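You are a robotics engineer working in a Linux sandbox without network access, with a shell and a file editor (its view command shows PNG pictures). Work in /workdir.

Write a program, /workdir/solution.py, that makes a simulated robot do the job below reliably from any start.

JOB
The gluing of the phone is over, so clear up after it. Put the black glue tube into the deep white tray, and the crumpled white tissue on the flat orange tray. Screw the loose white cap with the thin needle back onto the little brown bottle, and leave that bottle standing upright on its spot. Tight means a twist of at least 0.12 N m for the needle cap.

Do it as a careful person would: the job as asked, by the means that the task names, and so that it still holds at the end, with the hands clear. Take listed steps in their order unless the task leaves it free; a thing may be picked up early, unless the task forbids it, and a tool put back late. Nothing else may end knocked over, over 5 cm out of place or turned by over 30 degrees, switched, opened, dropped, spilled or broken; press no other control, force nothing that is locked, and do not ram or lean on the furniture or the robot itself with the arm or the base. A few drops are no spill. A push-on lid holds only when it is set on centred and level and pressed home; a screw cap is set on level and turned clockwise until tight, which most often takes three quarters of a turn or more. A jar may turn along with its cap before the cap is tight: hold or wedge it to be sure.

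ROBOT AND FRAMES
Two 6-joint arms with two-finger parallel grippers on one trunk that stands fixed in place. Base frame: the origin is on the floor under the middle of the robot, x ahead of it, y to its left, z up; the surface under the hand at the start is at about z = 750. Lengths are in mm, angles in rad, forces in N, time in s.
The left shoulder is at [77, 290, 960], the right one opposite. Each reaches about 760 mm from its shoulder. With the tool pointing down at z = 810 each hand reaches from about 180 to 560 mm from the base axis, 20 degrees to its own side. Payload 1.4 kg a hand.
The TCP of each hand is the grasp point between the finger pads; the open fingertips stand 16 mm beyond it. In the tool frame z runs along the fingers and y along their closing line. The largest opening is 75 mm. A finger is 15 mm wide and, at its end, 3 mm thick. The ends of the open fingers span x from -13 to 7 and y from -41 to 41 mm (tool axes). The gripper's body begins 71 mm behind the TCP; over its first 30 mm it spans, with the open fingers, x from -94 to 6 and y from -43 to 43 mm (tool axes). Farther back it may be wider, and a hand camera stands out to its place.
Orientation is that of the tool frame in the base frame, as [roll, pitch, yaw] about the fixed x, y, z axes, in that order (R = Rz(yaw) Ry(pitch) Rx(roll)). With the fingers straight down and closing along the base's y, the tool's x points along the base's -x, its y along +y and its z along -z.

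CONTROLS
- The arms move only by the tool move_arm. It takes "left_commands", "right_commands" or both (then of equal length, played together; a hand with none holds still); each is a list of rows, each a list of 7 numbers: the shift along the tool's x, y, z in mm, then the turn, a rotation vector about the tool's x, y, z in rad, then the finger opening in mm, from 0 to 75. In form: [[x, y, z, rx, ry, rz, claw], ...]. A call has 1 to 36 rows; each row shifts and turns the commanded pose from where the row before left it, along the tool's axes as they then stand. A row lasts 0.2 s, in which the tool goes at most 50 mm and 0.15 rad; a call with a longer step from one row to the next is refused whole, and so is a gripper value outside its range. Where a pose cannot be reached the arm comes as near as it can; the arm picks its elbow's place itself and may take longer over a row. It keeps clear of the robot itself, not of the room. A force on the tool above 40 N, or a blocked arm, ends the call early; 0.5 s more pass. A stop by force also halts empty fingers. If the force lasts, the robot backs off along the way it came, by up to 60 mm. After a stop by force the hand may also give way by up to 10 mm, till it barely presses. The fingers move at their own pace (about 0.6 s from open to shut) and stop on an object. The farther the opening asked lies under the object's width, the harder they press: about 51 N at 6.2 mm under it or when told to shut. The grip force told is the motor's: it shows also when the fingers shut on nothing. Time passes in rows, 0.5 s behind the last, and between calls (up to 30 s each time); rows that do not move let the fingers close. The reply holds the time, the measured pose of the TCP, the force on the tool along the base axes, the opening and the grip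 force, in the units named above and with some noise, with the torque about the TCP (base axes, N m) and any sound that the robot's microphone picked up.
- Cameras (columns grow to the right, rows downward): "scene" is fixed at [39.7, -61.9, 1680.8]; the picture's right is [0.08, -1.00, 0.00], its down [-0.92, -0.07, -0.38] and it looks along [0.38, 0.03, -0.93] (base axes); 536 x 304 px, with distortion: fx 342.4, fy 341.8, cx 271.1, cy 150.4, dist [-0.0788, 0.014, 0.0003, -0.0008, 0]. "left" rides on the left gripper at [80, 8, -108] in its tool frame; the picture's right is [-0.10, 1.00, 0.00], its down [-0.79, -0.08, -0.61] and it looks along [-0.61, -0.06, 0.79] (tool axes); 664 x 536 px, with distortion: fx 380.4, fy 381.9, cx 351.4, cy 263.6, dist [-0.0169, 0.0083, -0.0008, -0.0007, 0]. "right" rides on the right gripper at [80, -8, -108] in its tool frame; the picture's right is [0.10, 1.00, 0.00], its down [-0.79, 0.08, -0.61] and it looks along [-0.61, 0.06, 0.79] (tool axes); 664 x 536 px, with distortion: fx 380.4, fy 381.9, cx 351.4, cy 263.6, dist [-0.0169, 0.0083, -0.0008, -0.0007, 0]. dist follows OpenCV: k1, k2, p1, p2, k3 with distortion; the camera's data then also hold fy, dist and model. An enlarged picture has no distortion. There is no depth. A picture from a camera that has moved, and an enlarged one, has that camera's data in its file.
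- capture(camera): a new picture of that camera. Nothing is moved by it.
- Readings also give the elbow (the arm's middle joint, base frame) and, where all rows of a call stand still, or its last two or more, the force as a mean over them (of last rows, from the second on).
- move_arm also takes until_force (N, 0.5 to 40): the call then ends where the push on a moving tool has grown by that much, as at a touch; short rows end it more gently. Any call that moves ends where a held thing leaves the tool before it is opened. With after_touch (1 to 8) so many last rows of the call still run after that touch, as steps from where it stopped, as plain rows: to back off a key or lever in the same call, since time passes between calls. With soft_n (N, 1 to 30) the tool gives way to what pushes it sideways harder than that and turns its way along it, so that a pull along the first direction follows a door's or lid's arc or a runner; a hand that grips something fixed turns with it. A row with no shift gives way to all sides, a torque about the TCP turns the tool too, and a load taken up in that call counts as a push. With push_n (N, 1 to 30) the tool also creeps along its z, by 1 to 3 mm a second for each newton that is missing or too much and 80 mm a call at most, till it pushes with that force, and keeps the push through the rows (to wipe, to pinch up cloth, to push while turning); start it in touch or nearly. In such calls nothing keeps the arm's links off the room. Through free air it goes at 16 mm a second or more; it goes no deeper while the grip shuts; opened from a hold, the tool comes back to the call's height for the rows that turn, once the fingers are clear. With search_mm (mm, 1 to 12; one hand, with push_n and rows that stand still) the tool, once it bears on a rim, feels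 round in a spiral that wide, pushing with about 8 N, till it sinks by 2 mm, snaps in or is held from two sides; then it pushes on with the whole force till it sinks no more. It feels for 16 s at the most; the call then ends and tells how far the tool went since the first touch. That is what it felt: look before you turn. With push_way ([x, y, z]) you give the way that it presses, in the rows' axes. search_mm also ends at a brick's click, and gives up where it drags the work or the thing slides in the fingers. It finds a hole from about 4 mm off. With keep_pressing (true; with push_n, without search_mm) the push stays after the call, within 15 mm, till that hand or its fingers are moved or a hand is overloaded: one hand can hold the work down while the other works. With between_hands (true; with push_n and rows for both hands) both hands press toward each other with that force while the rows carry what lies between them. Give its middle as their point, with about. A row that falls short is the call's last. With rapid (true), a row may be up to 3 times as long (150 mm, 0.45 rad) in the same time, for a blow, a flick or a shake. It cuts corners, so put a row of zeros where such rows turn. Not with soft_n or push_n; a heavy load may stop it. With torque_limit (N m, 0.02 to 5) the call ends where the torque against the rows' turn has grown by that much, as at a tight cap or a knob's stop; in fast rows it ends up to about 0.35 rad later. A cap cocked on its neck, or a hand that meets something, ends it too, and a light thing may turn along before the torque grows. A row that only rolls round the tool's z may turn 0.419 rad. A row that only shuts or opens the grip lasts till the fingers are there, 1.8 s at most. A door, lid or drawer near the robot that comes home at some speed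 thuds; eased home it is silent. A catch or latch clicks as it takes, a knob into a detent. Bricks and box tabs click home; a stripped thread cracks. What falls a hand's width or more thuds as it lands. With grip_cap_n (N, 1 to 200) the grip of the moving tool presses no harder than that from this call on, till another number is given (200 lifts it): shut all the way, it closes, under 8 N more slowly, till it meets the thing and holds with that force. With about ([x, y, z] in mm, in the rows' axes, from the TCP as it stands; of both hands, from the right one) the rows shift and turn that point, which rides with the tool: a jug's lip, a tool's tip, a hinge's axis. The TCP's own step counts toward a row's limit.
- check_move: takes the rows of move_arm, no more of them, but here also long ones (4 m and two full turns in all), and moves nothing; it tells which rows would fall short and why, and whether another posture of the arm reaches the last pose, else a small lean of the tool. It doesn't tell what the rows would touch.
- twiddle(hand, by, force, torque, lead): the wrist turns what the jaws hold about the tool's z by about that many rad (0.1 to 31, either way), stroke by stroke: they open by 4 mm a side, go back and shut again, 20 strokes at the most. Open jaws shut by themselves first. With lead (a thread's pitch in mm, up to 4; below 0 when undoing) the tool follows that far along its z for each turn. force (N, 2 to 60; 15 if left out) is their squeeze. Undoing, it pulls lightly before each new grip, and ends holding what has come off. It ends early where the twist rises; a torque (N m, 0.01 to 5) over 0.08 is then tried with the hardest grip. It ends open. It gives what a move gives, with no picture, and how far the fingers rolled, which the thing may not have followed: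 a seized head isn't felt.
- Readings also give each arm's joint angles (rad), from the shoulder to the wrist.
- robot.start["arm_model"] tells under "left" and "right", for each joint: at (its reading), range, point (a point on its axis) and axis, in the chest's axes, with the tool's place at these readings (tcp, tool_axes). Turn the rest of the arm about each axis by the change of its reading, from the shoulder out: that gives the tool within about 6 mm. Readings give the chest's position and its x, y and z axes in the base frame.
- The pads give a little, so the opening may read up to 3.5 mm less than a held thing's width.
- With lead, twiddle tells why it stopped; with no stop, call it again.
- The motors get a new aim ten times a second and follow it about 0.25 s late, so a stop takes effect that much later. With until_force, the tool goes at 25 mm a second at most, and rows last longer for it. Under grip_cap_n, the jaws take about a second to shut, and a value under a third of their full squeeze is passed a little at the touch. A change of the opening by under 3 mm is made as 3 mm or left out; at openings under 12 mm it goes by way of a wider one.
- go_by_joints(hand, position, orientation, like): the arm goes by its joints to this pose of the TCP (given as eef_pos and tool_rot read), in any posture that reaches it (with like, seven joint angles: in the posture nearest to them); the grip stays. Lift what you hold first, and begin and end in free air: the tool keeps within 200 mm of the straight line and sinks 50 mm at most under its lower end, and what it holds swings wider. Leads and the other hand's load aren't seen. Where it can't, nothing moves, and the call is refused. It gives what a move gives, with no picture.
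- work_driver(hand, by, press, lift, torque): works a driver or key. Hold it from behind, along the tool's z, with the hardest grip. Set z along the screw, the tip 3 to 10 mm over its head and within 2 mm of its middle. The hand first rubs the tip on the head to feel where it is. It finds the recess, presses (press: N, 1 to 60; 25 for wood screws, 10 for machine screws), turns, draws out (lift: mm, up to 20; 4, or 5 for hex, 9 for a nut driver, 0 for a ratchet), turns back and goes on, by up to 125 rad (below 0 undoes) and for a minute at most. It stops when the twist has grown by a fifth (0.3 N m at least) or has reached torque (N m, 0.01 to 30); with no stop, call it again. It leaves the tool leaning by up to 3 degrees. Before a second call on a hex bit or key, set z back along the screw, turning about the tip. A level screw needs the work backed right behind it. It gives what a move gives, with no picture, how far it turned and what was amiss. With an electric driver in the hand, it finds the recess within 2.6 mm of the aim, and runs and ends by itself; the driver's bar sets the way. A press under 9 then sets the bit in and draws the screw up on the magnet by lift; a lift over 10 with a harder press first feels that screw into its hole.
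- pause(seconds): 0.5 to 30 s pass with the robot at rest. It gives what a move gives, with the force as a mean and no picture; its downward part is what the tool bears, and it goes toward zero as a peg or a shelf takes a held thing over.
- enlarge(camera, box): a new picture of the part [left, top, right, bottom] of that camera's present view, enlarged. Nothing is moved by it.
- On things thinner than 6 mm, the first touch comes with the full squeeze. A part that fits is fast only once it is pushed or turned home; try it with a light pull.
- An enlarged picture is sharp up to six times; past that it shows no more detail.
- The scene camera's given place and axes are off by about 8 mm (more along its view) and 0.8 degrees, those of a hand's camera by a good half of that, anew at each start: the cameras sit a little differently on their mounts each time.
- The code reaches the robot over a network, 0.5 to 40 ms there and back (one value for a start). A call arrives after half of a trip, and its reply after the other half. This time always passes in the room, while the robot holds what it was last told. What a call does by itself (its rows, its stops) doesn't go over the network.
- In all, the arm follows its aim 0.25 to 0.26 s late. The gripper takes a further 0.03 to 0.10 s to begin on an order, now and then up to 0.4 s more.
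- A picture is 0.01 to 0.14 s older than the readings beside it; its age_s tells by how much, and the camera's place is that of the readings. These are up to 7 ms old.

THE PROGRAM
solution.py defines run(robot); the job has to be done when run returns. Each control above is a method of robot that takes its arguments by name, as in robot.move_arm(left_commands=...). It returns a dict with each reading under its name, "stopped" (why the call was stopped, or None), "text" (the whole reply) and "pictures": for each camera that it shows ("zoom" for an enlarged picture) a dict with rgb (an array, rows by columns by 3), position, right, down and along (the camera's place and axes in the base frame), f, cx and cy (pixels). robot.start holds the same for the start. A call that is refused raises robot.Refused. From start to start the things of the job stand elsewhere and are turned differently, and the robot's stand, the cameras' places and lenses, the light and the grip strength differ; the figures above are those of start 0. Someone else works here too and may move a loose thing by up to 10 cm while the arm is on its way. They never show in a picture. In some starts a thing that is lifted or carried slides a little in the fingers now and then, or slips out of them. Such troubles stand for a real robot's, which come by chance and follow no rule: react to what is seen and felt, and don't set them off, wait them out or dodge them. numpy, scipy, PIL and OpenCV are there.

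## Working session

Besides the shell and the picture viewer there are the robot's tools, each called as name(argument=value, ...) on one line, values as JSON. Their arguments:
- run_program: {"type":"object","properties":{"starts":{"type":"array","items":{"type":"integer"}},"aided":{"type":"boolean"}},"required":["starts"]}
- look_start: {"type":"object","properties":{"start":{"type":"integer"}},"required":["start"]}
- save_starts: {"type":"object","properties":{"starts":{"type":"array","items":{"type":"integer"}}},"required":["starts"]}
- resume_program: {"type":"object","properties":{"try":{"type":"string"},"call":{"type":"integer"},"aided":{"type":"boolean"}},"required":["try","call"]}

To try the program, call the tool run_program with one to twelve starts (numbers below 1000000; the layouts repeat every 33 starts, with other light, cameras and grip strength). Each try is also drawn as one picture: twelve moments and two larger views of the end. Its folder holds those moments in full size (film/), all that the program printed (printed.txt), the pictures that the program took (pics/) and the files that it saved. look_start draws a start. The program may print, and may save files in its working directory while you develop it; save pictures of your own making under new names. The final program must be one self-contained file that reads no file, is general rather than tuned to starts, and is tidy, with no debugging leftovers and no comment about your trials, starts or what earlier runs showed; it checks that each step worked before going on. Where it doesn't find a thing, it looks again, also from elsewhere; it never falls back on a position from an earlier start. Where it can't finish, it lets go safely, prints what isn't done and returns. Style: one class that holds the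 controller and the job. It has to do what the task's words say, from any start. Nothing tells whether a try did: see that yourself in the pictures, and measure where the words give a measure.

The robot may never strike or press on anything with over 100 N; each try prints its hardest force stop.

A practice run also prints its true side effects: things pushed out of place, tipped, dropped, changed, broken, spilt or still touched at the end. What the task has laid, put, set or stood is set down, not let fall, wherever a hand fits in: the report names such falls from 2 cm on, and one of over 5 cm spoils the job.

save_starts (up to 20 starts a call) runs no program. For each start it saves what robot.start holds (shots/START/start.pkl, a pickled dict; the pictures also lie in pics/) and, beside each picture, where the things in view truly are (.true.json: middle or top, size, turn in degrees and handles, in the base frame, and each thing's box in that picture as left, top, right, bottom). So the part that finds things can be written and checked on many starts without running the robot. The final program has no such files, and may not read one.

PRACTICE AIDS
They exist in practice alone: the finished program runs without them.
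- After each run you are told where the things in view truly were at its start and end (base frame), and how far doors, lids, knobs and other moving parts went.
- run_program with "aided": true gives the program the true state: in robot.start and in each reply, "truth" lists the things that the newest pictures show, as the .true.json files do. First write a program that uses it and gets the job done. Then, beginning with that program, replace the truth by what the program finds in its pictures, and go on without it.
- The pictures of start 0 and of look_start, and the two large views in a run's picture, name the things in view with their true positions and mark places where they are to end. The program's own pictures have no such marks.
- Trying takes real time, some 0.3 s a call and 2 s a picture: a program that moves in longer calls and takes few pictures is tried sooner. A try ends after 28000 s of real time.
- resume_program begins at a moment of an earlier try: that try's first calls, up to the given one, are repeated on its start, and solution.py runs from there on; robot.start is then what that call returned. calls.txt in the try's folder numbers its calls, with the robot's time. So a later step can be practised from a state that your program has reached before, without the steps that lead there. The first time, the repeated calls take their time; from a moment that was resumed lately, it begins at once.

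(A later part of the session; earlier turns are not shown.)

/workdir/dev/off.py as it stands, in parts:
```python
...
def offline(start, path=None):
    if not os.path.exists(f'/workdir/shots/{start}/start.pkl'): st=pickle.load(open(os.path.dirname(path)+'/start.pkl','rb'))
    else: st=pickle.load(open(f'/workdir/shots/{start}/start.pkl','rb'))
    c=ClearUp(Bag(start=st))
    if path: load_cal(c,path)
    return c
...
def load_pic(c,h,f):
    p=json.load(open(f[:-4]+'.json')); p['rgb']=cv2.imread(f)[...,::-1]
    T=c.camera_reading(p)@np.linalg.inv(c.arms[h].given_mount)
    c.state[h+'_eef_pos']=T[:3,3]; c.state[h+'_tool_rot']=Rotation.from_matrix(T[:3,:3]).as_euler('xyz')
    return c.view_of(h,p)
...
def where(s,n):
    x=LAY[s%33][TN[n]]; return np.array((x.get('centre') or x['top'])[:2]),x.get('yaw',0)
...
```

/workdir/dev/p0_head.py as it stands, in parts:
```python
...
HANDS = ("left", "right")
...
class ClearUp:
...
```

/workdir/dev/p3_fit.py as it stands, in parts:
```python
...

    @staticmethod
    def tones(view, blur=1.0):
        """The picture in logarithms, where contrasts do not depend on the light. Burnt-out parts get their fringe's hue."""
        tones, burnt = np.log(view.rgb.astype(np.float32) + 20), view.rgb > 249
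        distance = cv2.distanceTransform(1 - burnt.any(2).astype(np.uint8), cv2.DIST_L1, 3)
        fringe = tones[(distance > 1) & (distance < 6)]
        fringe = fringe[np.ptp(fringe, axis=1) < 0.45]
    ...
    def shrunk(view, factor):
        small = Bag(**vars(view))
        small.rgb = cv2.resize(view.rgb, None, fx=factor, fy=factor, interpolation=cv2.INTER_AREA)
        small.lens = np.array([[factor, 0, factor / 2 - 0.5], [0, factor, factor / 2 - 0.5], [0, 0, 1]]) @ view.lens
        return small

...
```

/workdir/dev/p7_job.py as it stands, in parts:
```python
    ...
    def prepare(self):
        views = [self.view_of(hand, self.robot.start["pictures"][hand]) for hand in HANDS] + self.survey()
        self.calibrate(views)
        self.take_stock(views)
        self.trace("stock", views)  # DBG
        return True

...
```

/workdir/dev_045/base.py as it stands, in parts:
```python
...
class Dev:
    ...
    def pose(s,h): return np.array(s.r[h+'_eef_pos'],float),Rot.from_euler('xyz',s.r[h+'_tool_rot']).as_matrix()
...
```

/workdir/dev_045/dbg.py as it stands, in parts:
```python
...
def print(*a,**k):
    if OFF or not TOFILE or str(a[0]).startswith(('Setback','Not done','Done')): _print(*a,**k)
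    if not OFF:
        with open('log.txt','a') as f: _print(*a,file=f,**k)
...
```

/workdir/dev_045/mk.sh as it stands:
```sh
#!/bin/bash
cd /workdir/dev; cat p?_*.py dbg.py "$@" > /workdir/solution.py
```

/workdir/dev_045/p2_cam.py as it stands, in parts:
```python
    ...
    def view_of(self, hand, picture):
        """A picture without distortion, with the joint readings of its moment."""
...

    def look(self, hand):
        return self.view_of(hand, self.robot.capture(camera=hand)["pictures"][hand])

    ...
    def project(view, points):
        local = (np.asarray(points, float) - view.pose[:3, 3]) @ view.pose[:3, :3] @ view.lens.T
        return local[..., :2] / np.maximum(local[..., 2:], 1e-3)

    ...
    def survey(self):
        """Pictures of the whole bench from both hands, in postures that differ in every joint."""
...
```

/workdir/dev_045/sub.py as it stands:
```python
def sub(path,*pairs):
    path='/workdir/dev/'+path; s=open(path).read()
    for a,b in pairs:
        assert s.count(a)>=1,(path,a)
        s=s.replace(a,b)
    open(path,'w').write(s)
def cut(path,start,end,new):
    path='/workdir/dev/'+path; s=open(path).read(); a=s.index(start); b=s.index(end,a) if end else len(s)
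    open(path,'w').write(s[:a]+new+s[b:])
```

```bash
cd /workdir; cat dev/dbg.py dev/off.py dev/sub.py rep.py an54.py
```

```text
import pickle, time
np.set_printoptions(precision=2, suppress=True, linewidth=160)
def say(c, h, tag='', goal=None):
    T = c.true_tool(h); s = c.state
    extra = '' if goal is None else f"miss {T[:3,3]-goal[:3,3]} {np.degrees(c.turn_of(T@np.linalg.inv(goal)))}"
    print(f"{tag} t={s['t']} {h} {T[:3,3].round(1)} {extra} F {s[h+'_ft_force']} T {s[h+'_torque']} op {s[h+'_opening']} {s[h+'_gripper_force']}")
def truth(c, name):
    t = c.state['truth']; t = t['things'] if isinstance(t, dict) else t
    t = [x for x in t if x['name'] == name]
    return t[0] if t else None
def draw(c, view, items, name):
    im = view.rgb.copy()
    for shape, pose in items:
        for u in c.project(view, c.carry(pose, c.outline(view, shape, pose, 6.)[0])):
            cv2.circle(im, tuple(np.int32(u*16)), 14, (255, 0, 0), -1, cv2.LINE_AA, 4)
    cv2.imwrite(name, im[..., ::-1])
def save_views(c, views, name):
    out = []
    for v in views:
        d = dict(vars(v)); d['rgb'] = cv2.imencode('.png', v.rgb)[1]; out.append(d)
    pickle.dump((out, {h: dict(vars(a)) for h, a in c.arms.items()}, c.bench, c.things, dict(strap=c.strap,twist=c.twist,stand=c.stand)), open(name, 'wb'))
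def cal(c, name):
    views = c.survey(); c.calibrate(views); save_views(c, views, name)
    for h in HANDS: print(np.degrees(c.arms[h].offsets), c.arms[h].mount[:3,3])
    return views
def load_cal(c, path):
    for h, a in pickle.load(open(path, 'rb'))[1].items():
        for k in ('offsets', 'mount', 'free', 'given_mount'): setattr(c.arms[h], k, a[k])
        c.arms[h].opening = c.state[h+'_opening']
def lean(T):
    return 'lean %.1f toward %.0f' % (np.degrees(np.arccos(abs(T[2,2]))), np.degrees(np.arctan2(T[1,2], T[0,2])))
FLIP = np.diag([-1., 1, -1, 1])
def resumed(robot, start, path):
    now = dict(robot.start); robot.start = pickle.load(open(f'/workdir/shots/{start}/start.pkl', 'rb'))
    c = ClearUp(robot); c.state.update(now); load_cal(c, '/workdir/' + path)
    for h in HANDS:
        if c.state[h+'_gripper_force'] > 3: c.arms[h].opening = 0
    return c
def both(c,h,held,bot,name,span=80):
    T=c.true_tool(h); mid=(c.carry(T@held,[0,0,20])+c.carry(bot,[0,0,20]))/2
    v=c.zoom(h,mid,span)
    gs=[v.tool@held@c.frame(turn=[0,a,0]) for a in np.radians(np.arange(-8,9,4))]
    p,share,score=c.find_cap(v,gs,10,[4,2,6,.03,.1]); q=np.linalg.inv(v.tool)@p
    b,bs,bsc=c.find_bottle(v,bot[:3,3],8,c.covered(v,p))
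    r=np.linalg.inv(b)@p
    print(name,'held',q[:3,3],q[:3,2],round(share,2),'bottle',b[:3,3],lean(b),round(bs,2),'rel',r[:3,3],lean(r))
    draw(c,v,[(CAP,p),(BOTTLE,b)],name+'.png')
    return q,b
def tr(c,names=('needle',)):
    t=c.state['truth']; t = t['things'] if isinstance(t, dict) else t
    print('   ',[(x['name'],x['centre'],x.get('yaw'),x.get('tilt')) for x in t if any(n in x['name'] for n in names)])
def capped(c,h,bot,name):
    v=c.zoom(h,c.carry(bot,[0,0,40]),80)
    cap=bot@c.frame([0,0,44])
    b,bs,bsc=c.find_bottle(v,bot[:3,3],8,c.covered(v,cap))
    p,share,score=c.find_cap(v,[b@c.frame([0,0,44],[0,0,a]) for a in np.arange(24)*np.pi/12],3,[2,2,3,.03,.03])
    r=np.linalg.inv(b)@p; q=np.linalg.inv(v.tool)@p
    print(name,'cap in tool',q[:3,3],q[:3,2],round(share,2),'bottle',b[:3,3],lean(b),round(bs,2),'rel',r[:3,3],lean(r),'strap',np.degrees(np.arctan2(-p[1,0],-p[0,0])).round())
    draw(c,v,[(CAP,p),(BOTTLE,b)],name+'.png')
    return p,b
def unload(c,h):
    r=c.call('go_by_joints',hand=h,position=c.state[h+'_eef_pos'],orientation=c.state[h+'_tool_rot'],like=c.state[h+'_joint angles']); c.arms[h].lead=np.zeros(6); return r
def tt(c,names=('tissue','black glue','parts tray')):
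    c.state.update(c.robot.capture(camera='scene'))
    t=c.state['truth']; t = t['things'] if isinstance(t, dict) else t
    for x in t:
        if any(n in x['name'] for n in names) and 'cap of' not in x['name']: print('    ',*[v for k,v in x.items() if k not in('box','size')])

_print=print
def print(*a,**k):
    if OFF or not TOFILE or str(a[0]).startswith(('Setback','Not done','Done')): _print(*a,**k)
    if not OFF:
        with open('log.txt','a') as f: _print(*a,file=f,**k)
TOFILE=True
def trace(c,what,*a):
    t=c.state['t']
    def P(T): return '(%.0f,%.0f,%.0f|%.0f)'%(*T[:2,3],T[2,3]-c.bench,np.degrees(c.bearing(T[:3,0])))
    def H(T): return '(%.0f,%.0f,%.0f|h%.0f p%.0f r%.0f)'%(*T[:2,3],T[2,3]-c.bench,np.degrees(c.heading(T)),np.degrees(np.arctan2(-T[2,0],-T[2,2])),np.degrees(np.arcsin(T[2,1])))
    if what in('see','again'): print(t,what,a[0],'%.2f'%a[1],P(a[2]),'d',(a[2]-a[3])[:2,3].round(0))
    elif what=='pick': print(t,'pick',a[0],H(a[2]))
    elif what in('put','relay'): print(t,what,a[0] and '%.1f %s'%(a[0][0],H(a[0][1])))
    elif what in('grip','touch'): s=c.state; h=a[0]; print(t,what,H(c.true_tool(h)),s[h+'_opening'],s[h+'_gripper_force'],s[h+'_ft_force'])
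    elif what=='stock':
        print(t,'bench %.1f'%c.bench,{n:P(p) for n,p in c.things.items()})
        if not OFF: save_views(c,a[0],'survey.pkl'); pickle.dump(dict(c.robot.start),open('start.pkl','wb')); pickle.dump(c.clutter,open('clutter.pkl','wb'))
    elif what in('loose','held','bottle','capped','hanging'):
        global NP; NP+=1; draw(c,a[0],a[1],'f%03d_%s.png'%(NP,what)); save_views(c,[a[0]],'f%03d.pkl'%NP); print(t,NP,what,*[P(x) if getattr(x,'shape',0)==(4,4) else np.round(x,2) for x in a[2:]])
    elif what in('stroke','twist') and 'truth' in c.state: print(t,what,*a); tt(c,('needle',))
    else: print(t,what,*[P(x) if getattr(x,'shape',0)==(4,4) else np.round(x,2) if isinstance(x,(float,np.ndarray)) else x for x in a])
ClearUp.trace=trace; OFF=False; NP=0
_look=ClearUp.look
def look(c,h):
    v=_look(c,h)
    if c.clutter is not None: LOOKS.append(v); save_views(c,[v],'look%02d.pkl'%len(LOOKS))
    return v
ClearUp.look=look; LOOKS=[]
def resume(robot,run,snap):
    now=dict(robot.start); robot.start=pickle.load(open(f'/workdir/runs/{run}/start.pkl','rb'))
    c=ClearUp(robot); c.state.update(now)
    vs,arms,c.bench,things=pickle.load(open(f'/workdir/runs/{run}/survey.pkl','rb'))[:4]
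    for h in HANDS: vars(c.arms[h]).update(arms[h])
    vs=[Bag(**d) for d in vs]
    for v in vs: v.rgb=cv2.imdecode(v.rgb,1)
    if os.path.exists(f'/workdir/runs/{run}/clutter.pkl'): c.clutter=pickle.load(open(f'/workdir/runs/{run}/clutter.pkl','rb'))
    else: c.take_stock(vs)
    _,arms,c.bench,c.things,*more=pickle.load(open(f'/workdir/runs/{run}/{snap}.pkl','rb'))
    for h in HANDS: vars(c.arms[h]).update(arms[h])
    if more: vars(c).update(more[0])
    return c
import os
import glob, json, os, sys
src=''.join(open(f).read() for f in sorted(glob.glob('/workdir/dev/p?_*.py')))+open('/workdir/dev/dbg.py').read()
exec(compile(src,'main','exec'))
def offline(start, path=None):
    if not os.path.exists(f'/workdir/shots/{start}/start.pkl'): st=pickle.load(open(os.path.dirname(path)+'/start.pkl','rb'))
    else: st=pickle.load(open(f'/workdir/shots/{start}/start.pkl','rb'))
    c=ClearUp(Bag(start=st))
    if path: load_cal(c,path)
    return c
def load_views(path):
    vs=[Bag(**d) for d in pickle.load(open(path,'rb'))[0]]
    for v in vs: v.rgb=cv2.imdecode(v.rgb,1); v.load=getattr(v,'load',None)
    return vs
def load_pic(c,h,f):
    p=json.load(open(f[:-4]+'.json')); p['rgb']=cv2.imread(f)[...,::-1]
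    T=c.camera_reading(p)@np.linalg.inv(c.arms[h].given_mount)
    c.state[h+'_eef_pos']=T[:3,3]; c.state[h+'_tool_rot']=Rotation.from_matrix(T[:3,:3]).as_euler('xyz')
    return c.view_of(h,p)
TN=dict(zip(NAMES,('black glue tube','crumpled tissue','white tray','silicone parts tray','needle cap','needle bottle')))
LAY=pickle.load(open('/workdir/layouts.pkl','rb'))
def where(s,n):
    x=LAY[s%33][TN[n]]; return np.array((x.get('centre') or x['top'])[:2]),x.get('yaw',0)
OFF=True
def recal(run):
    s=int(run.split('start')[1]); f=f'/workdir/runs/{run}/survey.pkl'; c=offline(s) if s<33 else offline(s,f); vs=load_views(f)
    for a in c.arms.values(): a.offsets=np.zeros(6); a.mount=a.given_mount
    for v in vs: v.tool=c.true_tool(v.hand,v.angles); v.pose=v.tool@c.arms[v.hand].mount
    c.calibrate(vs); return s,c,vs
def burn(vs,gain,cast=1.0):
    out=[]
    for v in vs:
        w=Bag(**vars(v)); b=np.percentile(v.rgb[:260].reshape(-1,3),75,axis=0)
        w.rgb=np.clip(v.rgb*(255*gain/b[1]*np.array([cast**.5,1,cast**-.5])*np.array([b[1]/b[0],1,b[1]/b[2]])),0,255).astype(np.uint8); out.append(w)
    return out
def sub(path,*pairs):
    path='/workdir/dev/'+path; s=open(path).read()
    for a,b in pairs:
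        assert s.count(a)>=1,(path,a)
        s=s.replace(a,b)
    open(path,'w').write(s)
def cut(path,start,end,new):
    path='/workdir/dev/'+path; s=open(path).read(); a=s.index(start); b=s.index(end,a) if end else len(s)
    open(path,'w').write(s[:a]+new+s[b:])
import sys,re,glob
# rep.py N... : brief of runs
for a in sys.argv[1:]:
    for d in sorted(glob.glob(f'runs/{int(a):03d}_*')):
        print('==',d)
        for l in open(d+'/log.txt'):
            if re.search(r'^\S+ \d+ (held|bottle|capped|loose)|^\S+ over| grip | touch | put | pick |^     needle',l): continue
            m=re.search(r' see (.*?) (\d\.\d\d) .*d \[(.*)\]',l)
            if m and max(abs(float(x)) for x in m[3].split())<13: continue
            print(l.rstrip()[:230])
exec(open('/workdir/dev/off.py').read())
# survey top view round a thing's true place: an54 nameIndex feats RUN...
name=NAMES[int(sys.argv[1])]; ims=[]; k=KINDS[name]
for run in sys.argv[3:]:
    s=int(run.split('start')[1]); f=f'runs/{run}/survey.pkl'; c=offline(s,f); vs=load_views(f); vs=burn(vs,*eval(os.environ["B"])) if "B" in os.environ else vs; c.bench=pickle.load(open(f,'rb'))[2]
    w=where(s,name)[0]; r=c.spot(name,vs,None,3)
    near=[x for x in r if np.linalg.norm(x[1][:2,3]-w)<35]; far=[x for x in r if np.linalg.norm(x[1][:2,3]-w)>=35]
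    top=c.top_view(vs,k.marks[0][1],AREA[0],AREA[1]+60,2.0); ft=c.features(top)
    x,y=((w-top.corner)/2).astype(int); cut=np.s_[y-40:y+40,x-40:x+40]
    t=top.tones[cut]; ring=np.hypot(*(np.indices((80,80))-np.array([42,35])[:,None,None]))
    def st(m): q=t[m]; return '%.2f %.3f %.3f'%(np.median(q.mean(1)),np.median(q[:,2]-q[:,0]),np.median(q[:,0]-q[:,1]))
    print(run,'true %.2f'%(near[0][0] if near else -9),'other',['%.2f %s'%(x[0],x[1][:2,3].round()) for x in far[:1]],'in',st(ring<11),'out',st((ring>28)&(ring<36)))
    im=(np.clip(np.exp(t)*200,0,255).astype(np.uint8)*top.seen[cut][...,None])[...,::-1]
    im=cv2.resize(np.hstack([im,np.dstack([(ft[j][cut]*127+128).astype(np.uint8) for j in sys.argv[2].split(',')])]),None,fx=2,fy=2)
    cv2.putText(im,run,(2,12),0,.4,(0,0,255),1); ims.append(im)
while len(ims)%4: ims.append(ims[0]*0)
cv2.imwrite('s.png',np.vstack([np.hstack(ims[i:i+4]) for i in range(0,len(ims),4)]))
```

```bash
cd /workdir; grep -n -B6 -A2 "Setback" runs/047_start36/log.txt | cut -c1-200 | tail -70; echo; grep -n -B5 -A1 "Setback.*\(fell\|round\)" runs/047_start55/log.txt | cut -c1-200;  grep -n -B5 -A3 "Setback.*not seen" runs/047_start9/log.txt | cut -c1-200
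```

```text
9-129.5 see glue tube 0.74 (494,121,0|-139) d [-0. -0.]
10-129.5 pick right (492,118,19|h41 p38 r0)
11-141.0 see glue tube 0.65 (493,118,0|-138) d [-1. -2.]
12-143.0 see glue tube 0.70 (493,118,0|-140) d [-0. -0.]
13-152.2 grip (491,117,17|h41 p38 r0) 30.7 27.7 [-1.4, -0.1, -0.1]
14-153.5 put 5.1 (638,-31,26|h38 p38 r-6)
15:Setback: the right arm was stopped: stopped in row 5 (right hand): the held thing left the tool; the commanded pose is now the measured one
16-160.3 pick right (499,99,19|h40 p38 r0)
17-163.8 see glue tube 0.68 (495,129,0|-155) d [-6. 28.]
18-172.8 see glue tube 0.86 (498,130,0|-155) d [-3. 30.]
19:Setback: the glue tube has been moved
20-177.2 pick right (473,119,19|h25 p34 r0)
21-180.4 see glue tube 0.74 (496,132,0|-154) d [-3.  2.]
--
24-194.4 put 6.5 (619,-46,22|h35 p34 r0)
25-197.4 see white tray 0.64 (538,41,0|45) d [-112.   62.]
26-207.4 see white tray 0.78 (649,-23,0|43) d [-1. -2.]
27-215.4 touch (620,-45,21|h35 p35 r-0) 28.1 26.3 [-3.4, -1.9, 0.9]
28-221.4 see glue tube 0.77 (644,-28,0|-147) d [1. 1.]
29-221.4 see white tray 0.69 (645,-24,0|42) d [-4. -1.]
30:Setback: the tissue is not to be seen
31:Setback: the tissue is not to be seen
32:Setback: the tissue is not to be seen
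33:Setback: the tissue is not to be seen
34:Setback: the tissue is not to be seen
35:Setback: the tissue is not to be seen
36:Setback: the tissue is not to be seen
37:Setback: the tissue is not to be seen
38:Setback: the tissue is not to be seen
39-849.5 pick left (495,11,21|h11 p12 r0)
40-868.8 1 loose (495,12,1|11) 0.87 2.3
41-870.4 2 loose (494,12,2|8) 0.88 2.21
42-871.6 3 loose (494,11,1|8) 0.81 2.19
43-876.8 4 loose (494,11,2|8) 0.83 2.2
44-882.1 aim [ 2.09 -1.86  3.41]
45:Setback: the fingers do not get round the cap
46-886.4 pick right (492,11,22|h8 p17 r0)
47-896.1 5 loose (494,10,1|8) 0.85 2.09
48-897.5 6 loose (494,11,1|9) 0.85 2.17
49-898.7 7 loose (493,11,1|8) 0.9 2.19
50-903.9 8 loose (492,11,3|9) 0.79 2.2
51-906.0 aim [-0.37  0.1  -0.49]
52-909.0 grip (491,12,23|h9 p16 r1) 18.7 57.5 [-0.3, -0.3, -0.5]
53-910.1 9 held [-0.74 -0.02 -0.67  6.04 -3.07 17.47] 0.35 1.51
54:Setback: the cap is not seen to sit well in the fingers
55-918.1 touch (408,-30,23|h9 p17 r0) 18.7 56.6 [-0.6, -0.9, -0.6]
56-923.7 pick right (413,-29,20|h9 p-8 r-0)

26-188.0 see glue tube 0.56 (546,120,0|-141) d [4. 0.]
27-190.0 see glue tube 0.56 (539,115,0|-141) d [-7. -5.]
28-201.8 grip (540,116,14|h39 p38 r-0) 31.0 25.0 [0.5, 1.4, 0.9]
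29-203.1 put 5.9 (646,-79,22|h21 p38 r0)
30-206.5 see white tray 0.44 (657,-74,0|40) d [-1. -5.]
31:Setback: the right arm fell short
32-208.9 put 5.9 (646,-79,22|h21 p38 r0)
--
48-927.7 1 loose (490,-6,-2|6) 0.82 2.11
49-929.2 2 loose (490,-6,-2|7) 0.86 2.19
50-930.6 3 loose (490,-7,-2|6) 0.8 2.18
51-935.8 4 loose (490,-7,-1|16) 0.74 2.13
52-941.1 aim [0.58 0.55 2.89]
53:Setback: the fingers do not get round the cap
54-945.3 pick left (488,-7,19|h6 p17 r-0)
55-955.0 5 loose (492,-5,-2|6) 0.85 2.13
56-956.7 6 loose (490,-7,-1|6) 0.88 2.2
57-958.0 7 loose (489,-7,-1|6) 0.8 2.15
58-963.0 8 loose (488,-8,0|6) 0.84 2.18
59-968.7 aim [-2.39  2.31 -3.41]
60:Setback: the fingers do not get round the cap
61-973.0 pick right (487,-8,19|h6 p17 r0)
90-     needle bottle [369.0, -116.0, 774.0] 104.0 0 [750.0, 799.0]
91-     needle cap [372.0, -96.0, 798.0] -68.0 0 [774.0, 823.0]
92-316.1 38 bottle [ 359.18 -117.88  743.9 ] 0.63 1.18
93-316.1 strap 0.6091478 0.6091478 0.0
94-316.1 39 capped [ 0.03  0.03 45.15] 0.41 75.69 [ 0.04 -0.01 -1.    2.41  0.37 14.86]
95:Setback: the cap is not seen on the bottle
96-400.0 40 bottle [ 358.99 -118.49  744.01] 0.91 1.27
97-400.0 strap 0.7924969 0.7924969 0.0
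98-400.0 41 capped [ 0.06 -0.26 44.49] 0.8 75.69 [-0.   -0.02 -1.    4.94 -3.12 60.38]
```

```bash
cd /workdir; ls runs/047_start36/f0*.png | head -20; sed -n 56,75p runs/047_start36/log.txt | cut -c1-170; sed -n 60,70p runs/047_start55/log.txt | cut -c1-170; sed -n 80,95p runs/047_start9/log.txt | cut -c1-170; python - <<'E'
import cv2,numpy as np,glob
fs=['runs/047_start36/f004_loose.png','runs/047_start36/f008_loose.png','runs/047_start36/f009_held.png','runs/047_start55/f004_loose.png','runs/047_start9/f038_bottle.png','runs/047_start9/f039_capped.png']
ims=[cv2.imread(f) for f in fs]
for f,i in zip(fs,ims): print(f,(i>249).any(2).mean())
cv2.imwrite('s.png',np.vstack([np.hstack(ims[:3]),np.hstack(ims[3:])]))
E
```

```text
runs/047_start36/f001_loose.png
runs/047_start36/f002_loose.png
runs/047_start36/f003_loose.png
runs/047_start36/f004_loose.png
runs/047_start36/f005_loose.png
runs/047_start36/f006_loose.png
runs/047_start36/f007_loose.png
runs/047_start36/f008_loose.png
runs/047_start36/f009_held.png
runs/047_start36/f010_loose.png
runs/047_start36/f011_loose.png
runs/047_start36/f012_loose.png
runs/047_start36/f013_loose.png
runs/047_start36/f014_held.png
runs/047_start36/f015_held.png
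runs/047_start36/f016_bottle.png
runs/047_start36/f017_held.png
runs/047_start36/f018_bottle.png
runs/047_start36/f019_held.png
runs/047_start36/f020_bottle.png
923.7 pick right (413,-29,20|h9 p-8 r-0)
926.4 10 loose (410,-27,1|19) 0.82 2.14
927.8 11 loose (410,-27,3|11) 0.88 2.39
929.1 12 loose (409,-27,3|10) 0.86 2.27
934.1 13 loose (409,-26,4|10) 0.86 1.81
938.8 aim [ 0.77  0.58 -1.23]
941.0 grip (414,-25,28|h11 p-8 r0) 17.3 56.7 [-2.3, -2.1, -0.6]
942.1 14 held [-0.18 -0.01 -0.98 -0.13  0.42 21.96] 0.87 1.99
952.6 15 held [-0.19 -0.01 -0.98  0.15  0.36 21.64] 0.89 2.18
952.6 16 bottle [ 334.82 -141.54  744.7 ] 0.9 1.87
952.6 over [ 1.03 -0.9  38.39] 0.64
956.0 17 held [-0.19 -0.01 -0.98  0.12  0.36 21.68] 0.84 2.18
956.0 18 bottle [ 334.94 -142.34  744.6 ] 0.92 1.9
956.0 over [ 0.08  0.78 18.81] 0.76
958.2 19 held [-0.19 -0.01 -0.98  0.08  0.37 21.72] 0.83 2.15
958.2 20 bottle [ 334.57 -142.29  744.69] 0.97 1.72
958.2 over [0.27 0.06 7.33] 0.35
963.4 21 held [-0.19 -0.   -0.98  0.08  0.34 21.72] 0.87 2.18
963.4 22 bottle [ 334.71 -142.32  744.6 ] 0.99 1.74
963.4 over [ 0.01 -0.05  3.32] 0.39
Setback: the fingers do not get round the cap
973.0 pick right (487,-8,19|h6 p17 r0)
982.9 9 loose (491,-9,-2|6) 0.86 2.11
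984.3 10 loose (489,-7,-2|16) 0.83 2.14
985.6 11 loose (489,-6,-2|6) 0.84 2.18
990.7 12 loose (488,-6,0|16) 0.8 2.14
995.6 aim [-0.66 -0.41 -1.17]
998.2 grip (489,-5,21|h8 p17 r0) 17.4 51.3 [-3.7, -2.1, 1.2]
999.6 13 held [-0.65  0.01 -0.76  7.63  0.17 18.79] 0.84 2.21
Setback: the cap sits aslant in the fingers
1010.2 touch (321,-90,27|h36 p23 r1) 17.4 51.1 [0.0, 0.4, 0.6]
299.6 33 capped [ 0.   -0.17 44.2 ] 0.83 -102.36 [-0.   -0.01 -1.    1.57 -1.49 30.05]
300.6 34 bottle [ 368.09 -116.94  744.52] 0.99 1.42
300.6 strap 0.6040209 0.6040209 0.0
300.6 35 capped [ 0.02  0.01 43.98] 0.8 -102.36 [ 0.    0.   -1.    0.58 -2.65 18.87]
303.7 aim [-0.02  0.4   0.56]
305.9 grip (369,-116,61|h-260 p0 r0) 17.4 58.2 [2.0, 1.6, -0.3]
305.9 36 bottle [ 368.12 -117.09  744.86] 0.93 1.27
305.9 strap 0.5892314 0.59456176 5.0
305.9 37 capped [-0.05 -0.06 43.86] 0.81 -102.36 [-0.01 -0.   -1.    1.    0.38 15.33]
315.4 stroke -181.95320207517267
     needle bottle [369.0, -116.0, 774.0] 104.0 0 [750.0, 799.0]
     needle cap [372.0, -96.0, 798.0] -68.0 0 [774.0, 823.0]
316.1 38 bottle [ 359.18 -117.88  743.9 ] 0.63 1.18
316.1 strap 0.6091478 0.6091478 0.0
316.1 39 capped [ 0.03  0.03 45.15] 0.41 75.69 [ 0.04 -0.01 -1.    2.41  0.37 14.86]
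Setback: the cap is not seen on the bottle
runs/047_start36/f004_loose.png 0.0007670607804351735
runs/047_start36/f008_loose.png 0.0007586315410897321
runs/047_start36/f009_held.png 0.0008288752023017443
runs/047_start55/f004_loose.png 0.0007361535695018882
runs/047_start9/f038_bottle.png 0.0011491862974285201
runs/047_start9/f039_capped.png 0.0020314466822513935
```

View /workdir/s.png

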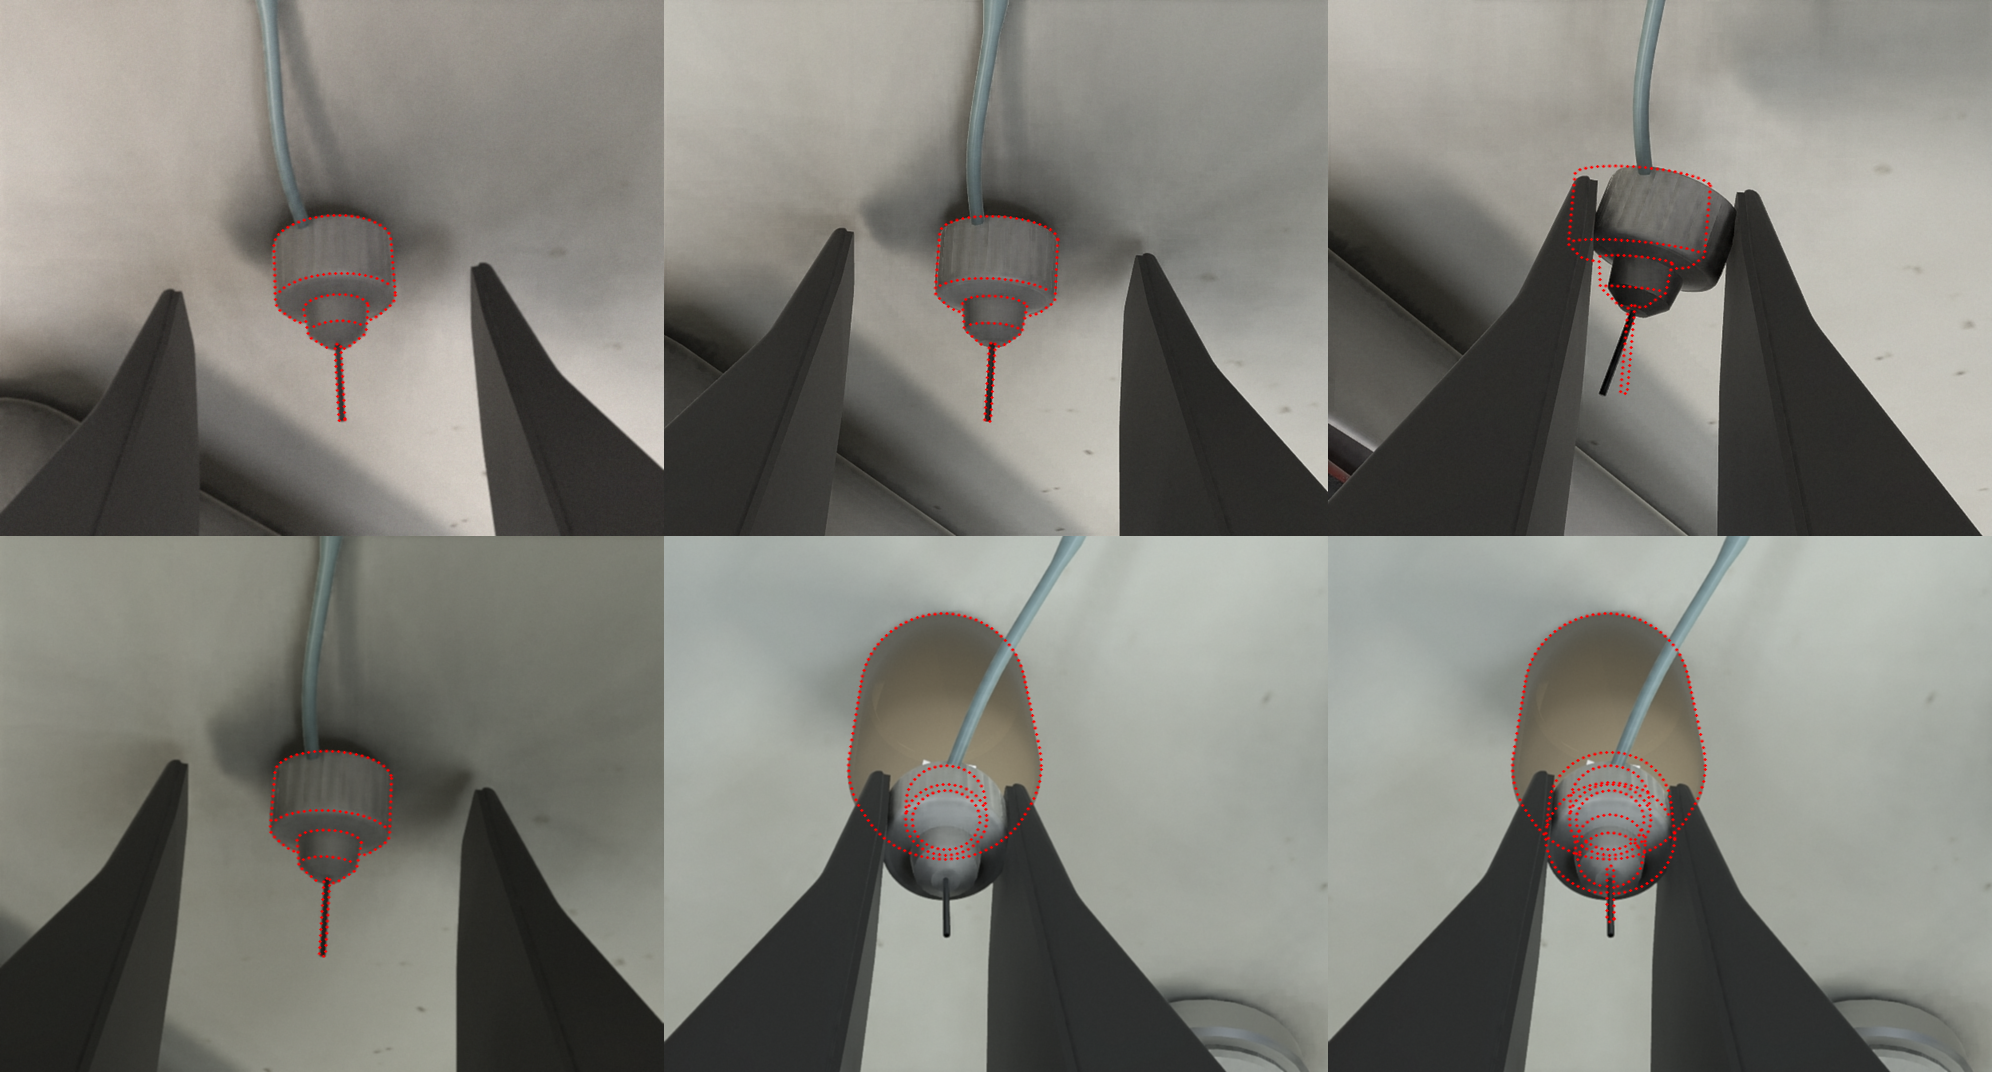

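```bash
cd /workdir; awk '$0~/ t=?9(3[0-9]|4[01])/' runs/047_start55/calls.txt | head -5; head -3 runs/047_start55/calls.txt | cut -c1-400; wc runs/047_start55/calls.txt; grep -n " 93[0-9]\.\| 94[01]\." runs/047_start55/calls.txt | cut -c1-330 | head -30
```

```text
1 3.8 s move_arm
2 5.6 s move_arm
3 5.6 s capture
  710  2840 14753 runs/047_start55/calls.txt
524:524 930.6 s move_arm
525:525 930.7 s enlarge
526:526 931.9 s move_arm
527:527 933.9 s move_arm
528:528 934.6 s go_by_joints
529:529 935.8 s move_arm
530:530 935.8 s enlarge
531:531 937.0 s move_arm
532:532 938.2 s move_arm
533:533 939.2 s move_arm
534:534 940.2 s move_arm
535:535 941.1 s move_arm
536:536 941.9 s go_by_joints
```

```bash
cd /workdir; ls runs/050_start36/pics; cat > an60.py <<'E'
exec(open('/workdir/dev/off.py').read())
c=offline(36,'runs/047_start36/survey.pkl')
fs=sorted(glob.glob('runs/050_start36/pics/*.png')); fs=[f for f in fs if 'scene' not in f and 'right' not in f]
print(fs)
vs=[load_pic(c,'left',f) for f in fs]
rows=[]
for i,f in enumerate(fs):
    if 'zoom' not in f: whole=vs[i]; continue
    p=c.shrunk(vs[i],whole.lens[0,0]/vs[i].lens[0,0])
    w=cv2.warpPerspective(p.rgb.astype(np.float32),whole.lens@np.linalg.inv(p.lens),(664,536),borderValue=(255,255,255))
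    r=np.log(whole.rgb.astype(np.float32)+1).mean(2)-np.log(w+1).mean(2); ok=(w.max(2)<250)&(whole.rgb.max(2)<250)
    m=np.median(r[ok&(w.min(2)>80)]); print(f,m)
    rows.append(np.where(ok,np.clip(128+(r-m)*600,0,255),0).astype(np.uint8))
cv2.imwrite('s.png',np.vstack([np.hstack(rows[:3]),np.hstack(rows[3:6])]))
E
python an60.py
```

```text
006_left.json
006_left.png
007_zoom.json
007_zoom.png
008_zoom.json
008_zoom.png
009_zoom.json
009_zoom.png
012_left.json
012_left.png
013_zoom.json
013_zoom.png
014_zoom.json
014_zoom.png
015_zoom.json
015_zoom.png
['runs/050_start36/pics/006_left.png', 'runs/050_start36/pics/007_zoom.png', 'runs/050_start36/pics/008_zoom.png', 'runs/050_start36/pics/009_zoom.png', 'runs/050_start36/pics/012_left.png', 'runs/050_start36/pics/013_zoom.png', 'runs/050_start36/pics/014_zoom.png', 'runs/050_start36/pics/015_zoom.png']
runs/050_start36/pics/007_zoom.png 0.14612055
runs/050_start36/pics/008_zoom.png 0.15208673
runs/050_start36/pics/009_zoom.png 0.22002554
runs/050_start36/pics/013_zoom.png 0.14275932
runs/050_start36/pics/014_zoom.png 0.20494032
runs/050_start36/pics/015_zoom.png 0.13514376
```

View /workdir/s.png

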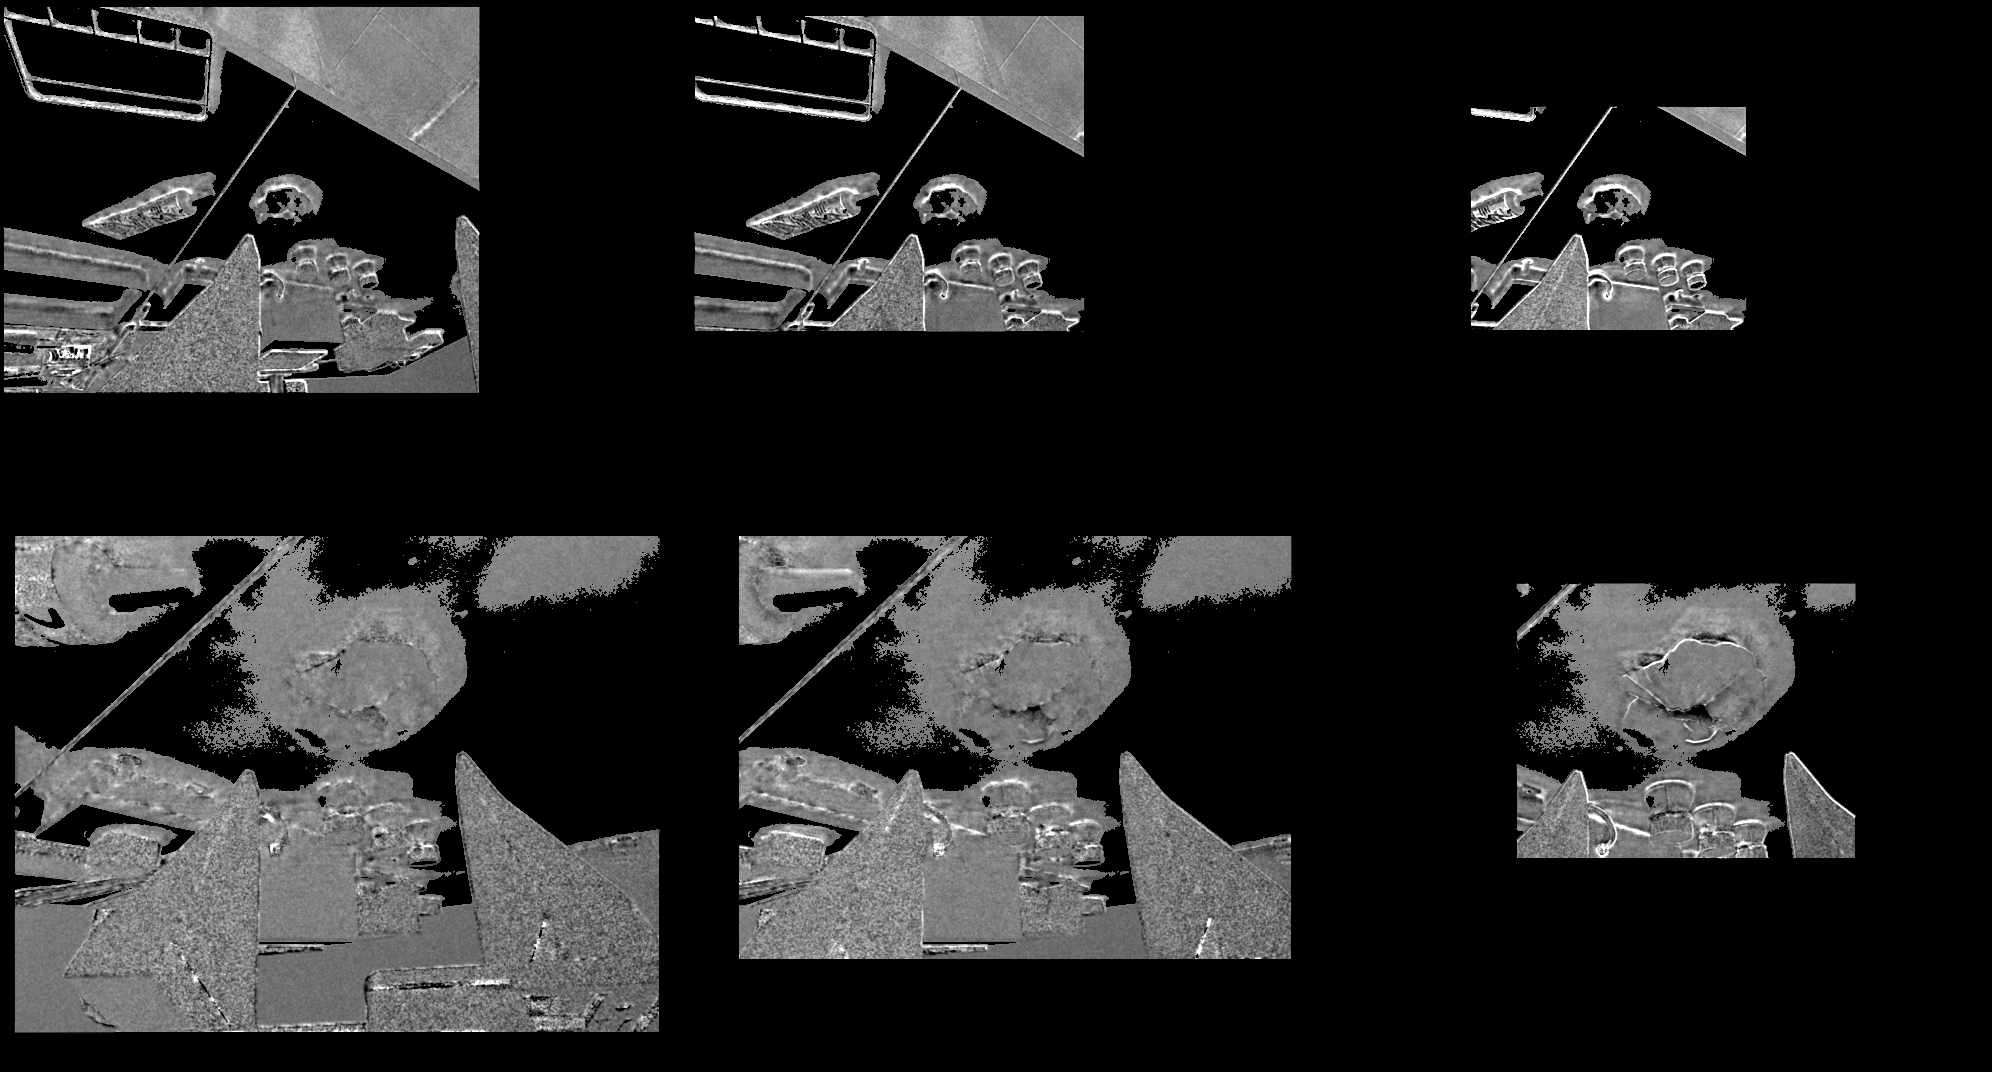

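```bash
cd /workdir; cat > /tmp/e.py <<'E'
exec(open('/workdir/dev/sub.py').read())
cut('p2_cam.py','    def look(self, hand):','    @staticmethod\n    def project','''    def enlarged(self, view, middle, half):
        """An enlarged picture of a part of this whole one, which reaches at least so many pixels from its middle."""
        size = np.array(view.rgb.shape[1::-1])
        half = size * np.clip((half / size).max(), 1 / 12, 1 / 2)
        middle = np.clip(middle, half, size - half)
        box = np.r_[middle - half, middle + half].round().astype(int).tolist()
        return self.view_of(view.hand, self.robot.enlarge(camera=view.hand, box=box)["pictures"]["zoom"])

    def zoom(self, hand, point, span):
        """An enlarged picture, some span mm high, round this point."""
        whole = self.view_of(hand, self.robot.start["pictures"][hand])
        half = span / 2 * whole.lens[0, 0] / np.linalg.norm(point - whole.pose[:3, 3])
        return self.enlarged(whole, self.project(whole, point), half)

    def look(self, hand):
        """A whole picture. Its burnt-out parts are filled in from enlarged pictures, which are exposed for them."""
        def burnt_out(rgb):
            return ndimage.uniform_filter(1.0 * ((rgb.max(2) > 249) & (rgb.min(2) > 190)), 5) > 0.1

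        view = self.view_of(hand, self.robot.capture(camera=hand)["pictures"][hand])
        rgb, burnt = view.rgb.astype(np.float32), burnt_out(view.rgb)
        for share in (4, 10, 20):
            labels = ndimage.label(burnt)[0]
            patch = np.argwhere(labels == np.bincount(labels[burnt], minlength=2)[1:].argmax() + 1)[:, ::-1]
            if len(patch) < 2500:
                break
            low, high = np.percentile(patch, [share, 100 - share], axis=0)
            part = self.enlarged(view, (low + high) / 2, (high - low) / 2 + 12)
            part = self.shrunk(part, view.lens[0, 0] / part.lens[0, 0])
            fill = cv2.warpPerspective(part.rgb, view.lens @ np.linalg.inv(part.lens), burnt.shape[::-1], borderValue=(255,) * 3)
            sound = ndimage.binary_erosion(~burnt_out(fill), iterations=2)
            both = sound & ~burnt & (fill.min(2) > 110)
            if both.any():
                rgb[burnt & sound] = fill[burnt & sound] * np.median(rgb[both] / fill[both])
                burnt &= ~sound
        view.rgb = (rgb * 255 / max(rgb.max(), 255)).round().astype(np.uint8)
        return view

''')
cut('p3_fit.py','    @staticmethod\n    def tones','    @staticmethod\n    def sample','''    @staticmethod
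    def tones(view, blur=1.0):
        """The picture in logarithms, where contrasts do not depend on the light."""
        return cv2.GaussianBlur(np.log(view.rgb.astype(np.float32) + 20), (0, 0), blur)

''')
sub('p7_job.py',('views = [self.view_of(hand, self.robot.start["pictures"][hand]) for hand in HANDS] + self.survey()','views = [self.look(hand) for hand in HANDS] + self.survey()'))
E
python /tmp/e.py
cat > dev/e21.py <<'E'
def run(robot):
    c=ClearUp(robot); c.prepare()
    print('Done', {n:p[:2,3].round() for n,p in c.things.items()}.__repr__()[:0])
E
dev/mk.sh e21.py
```

```text
(no output)
```

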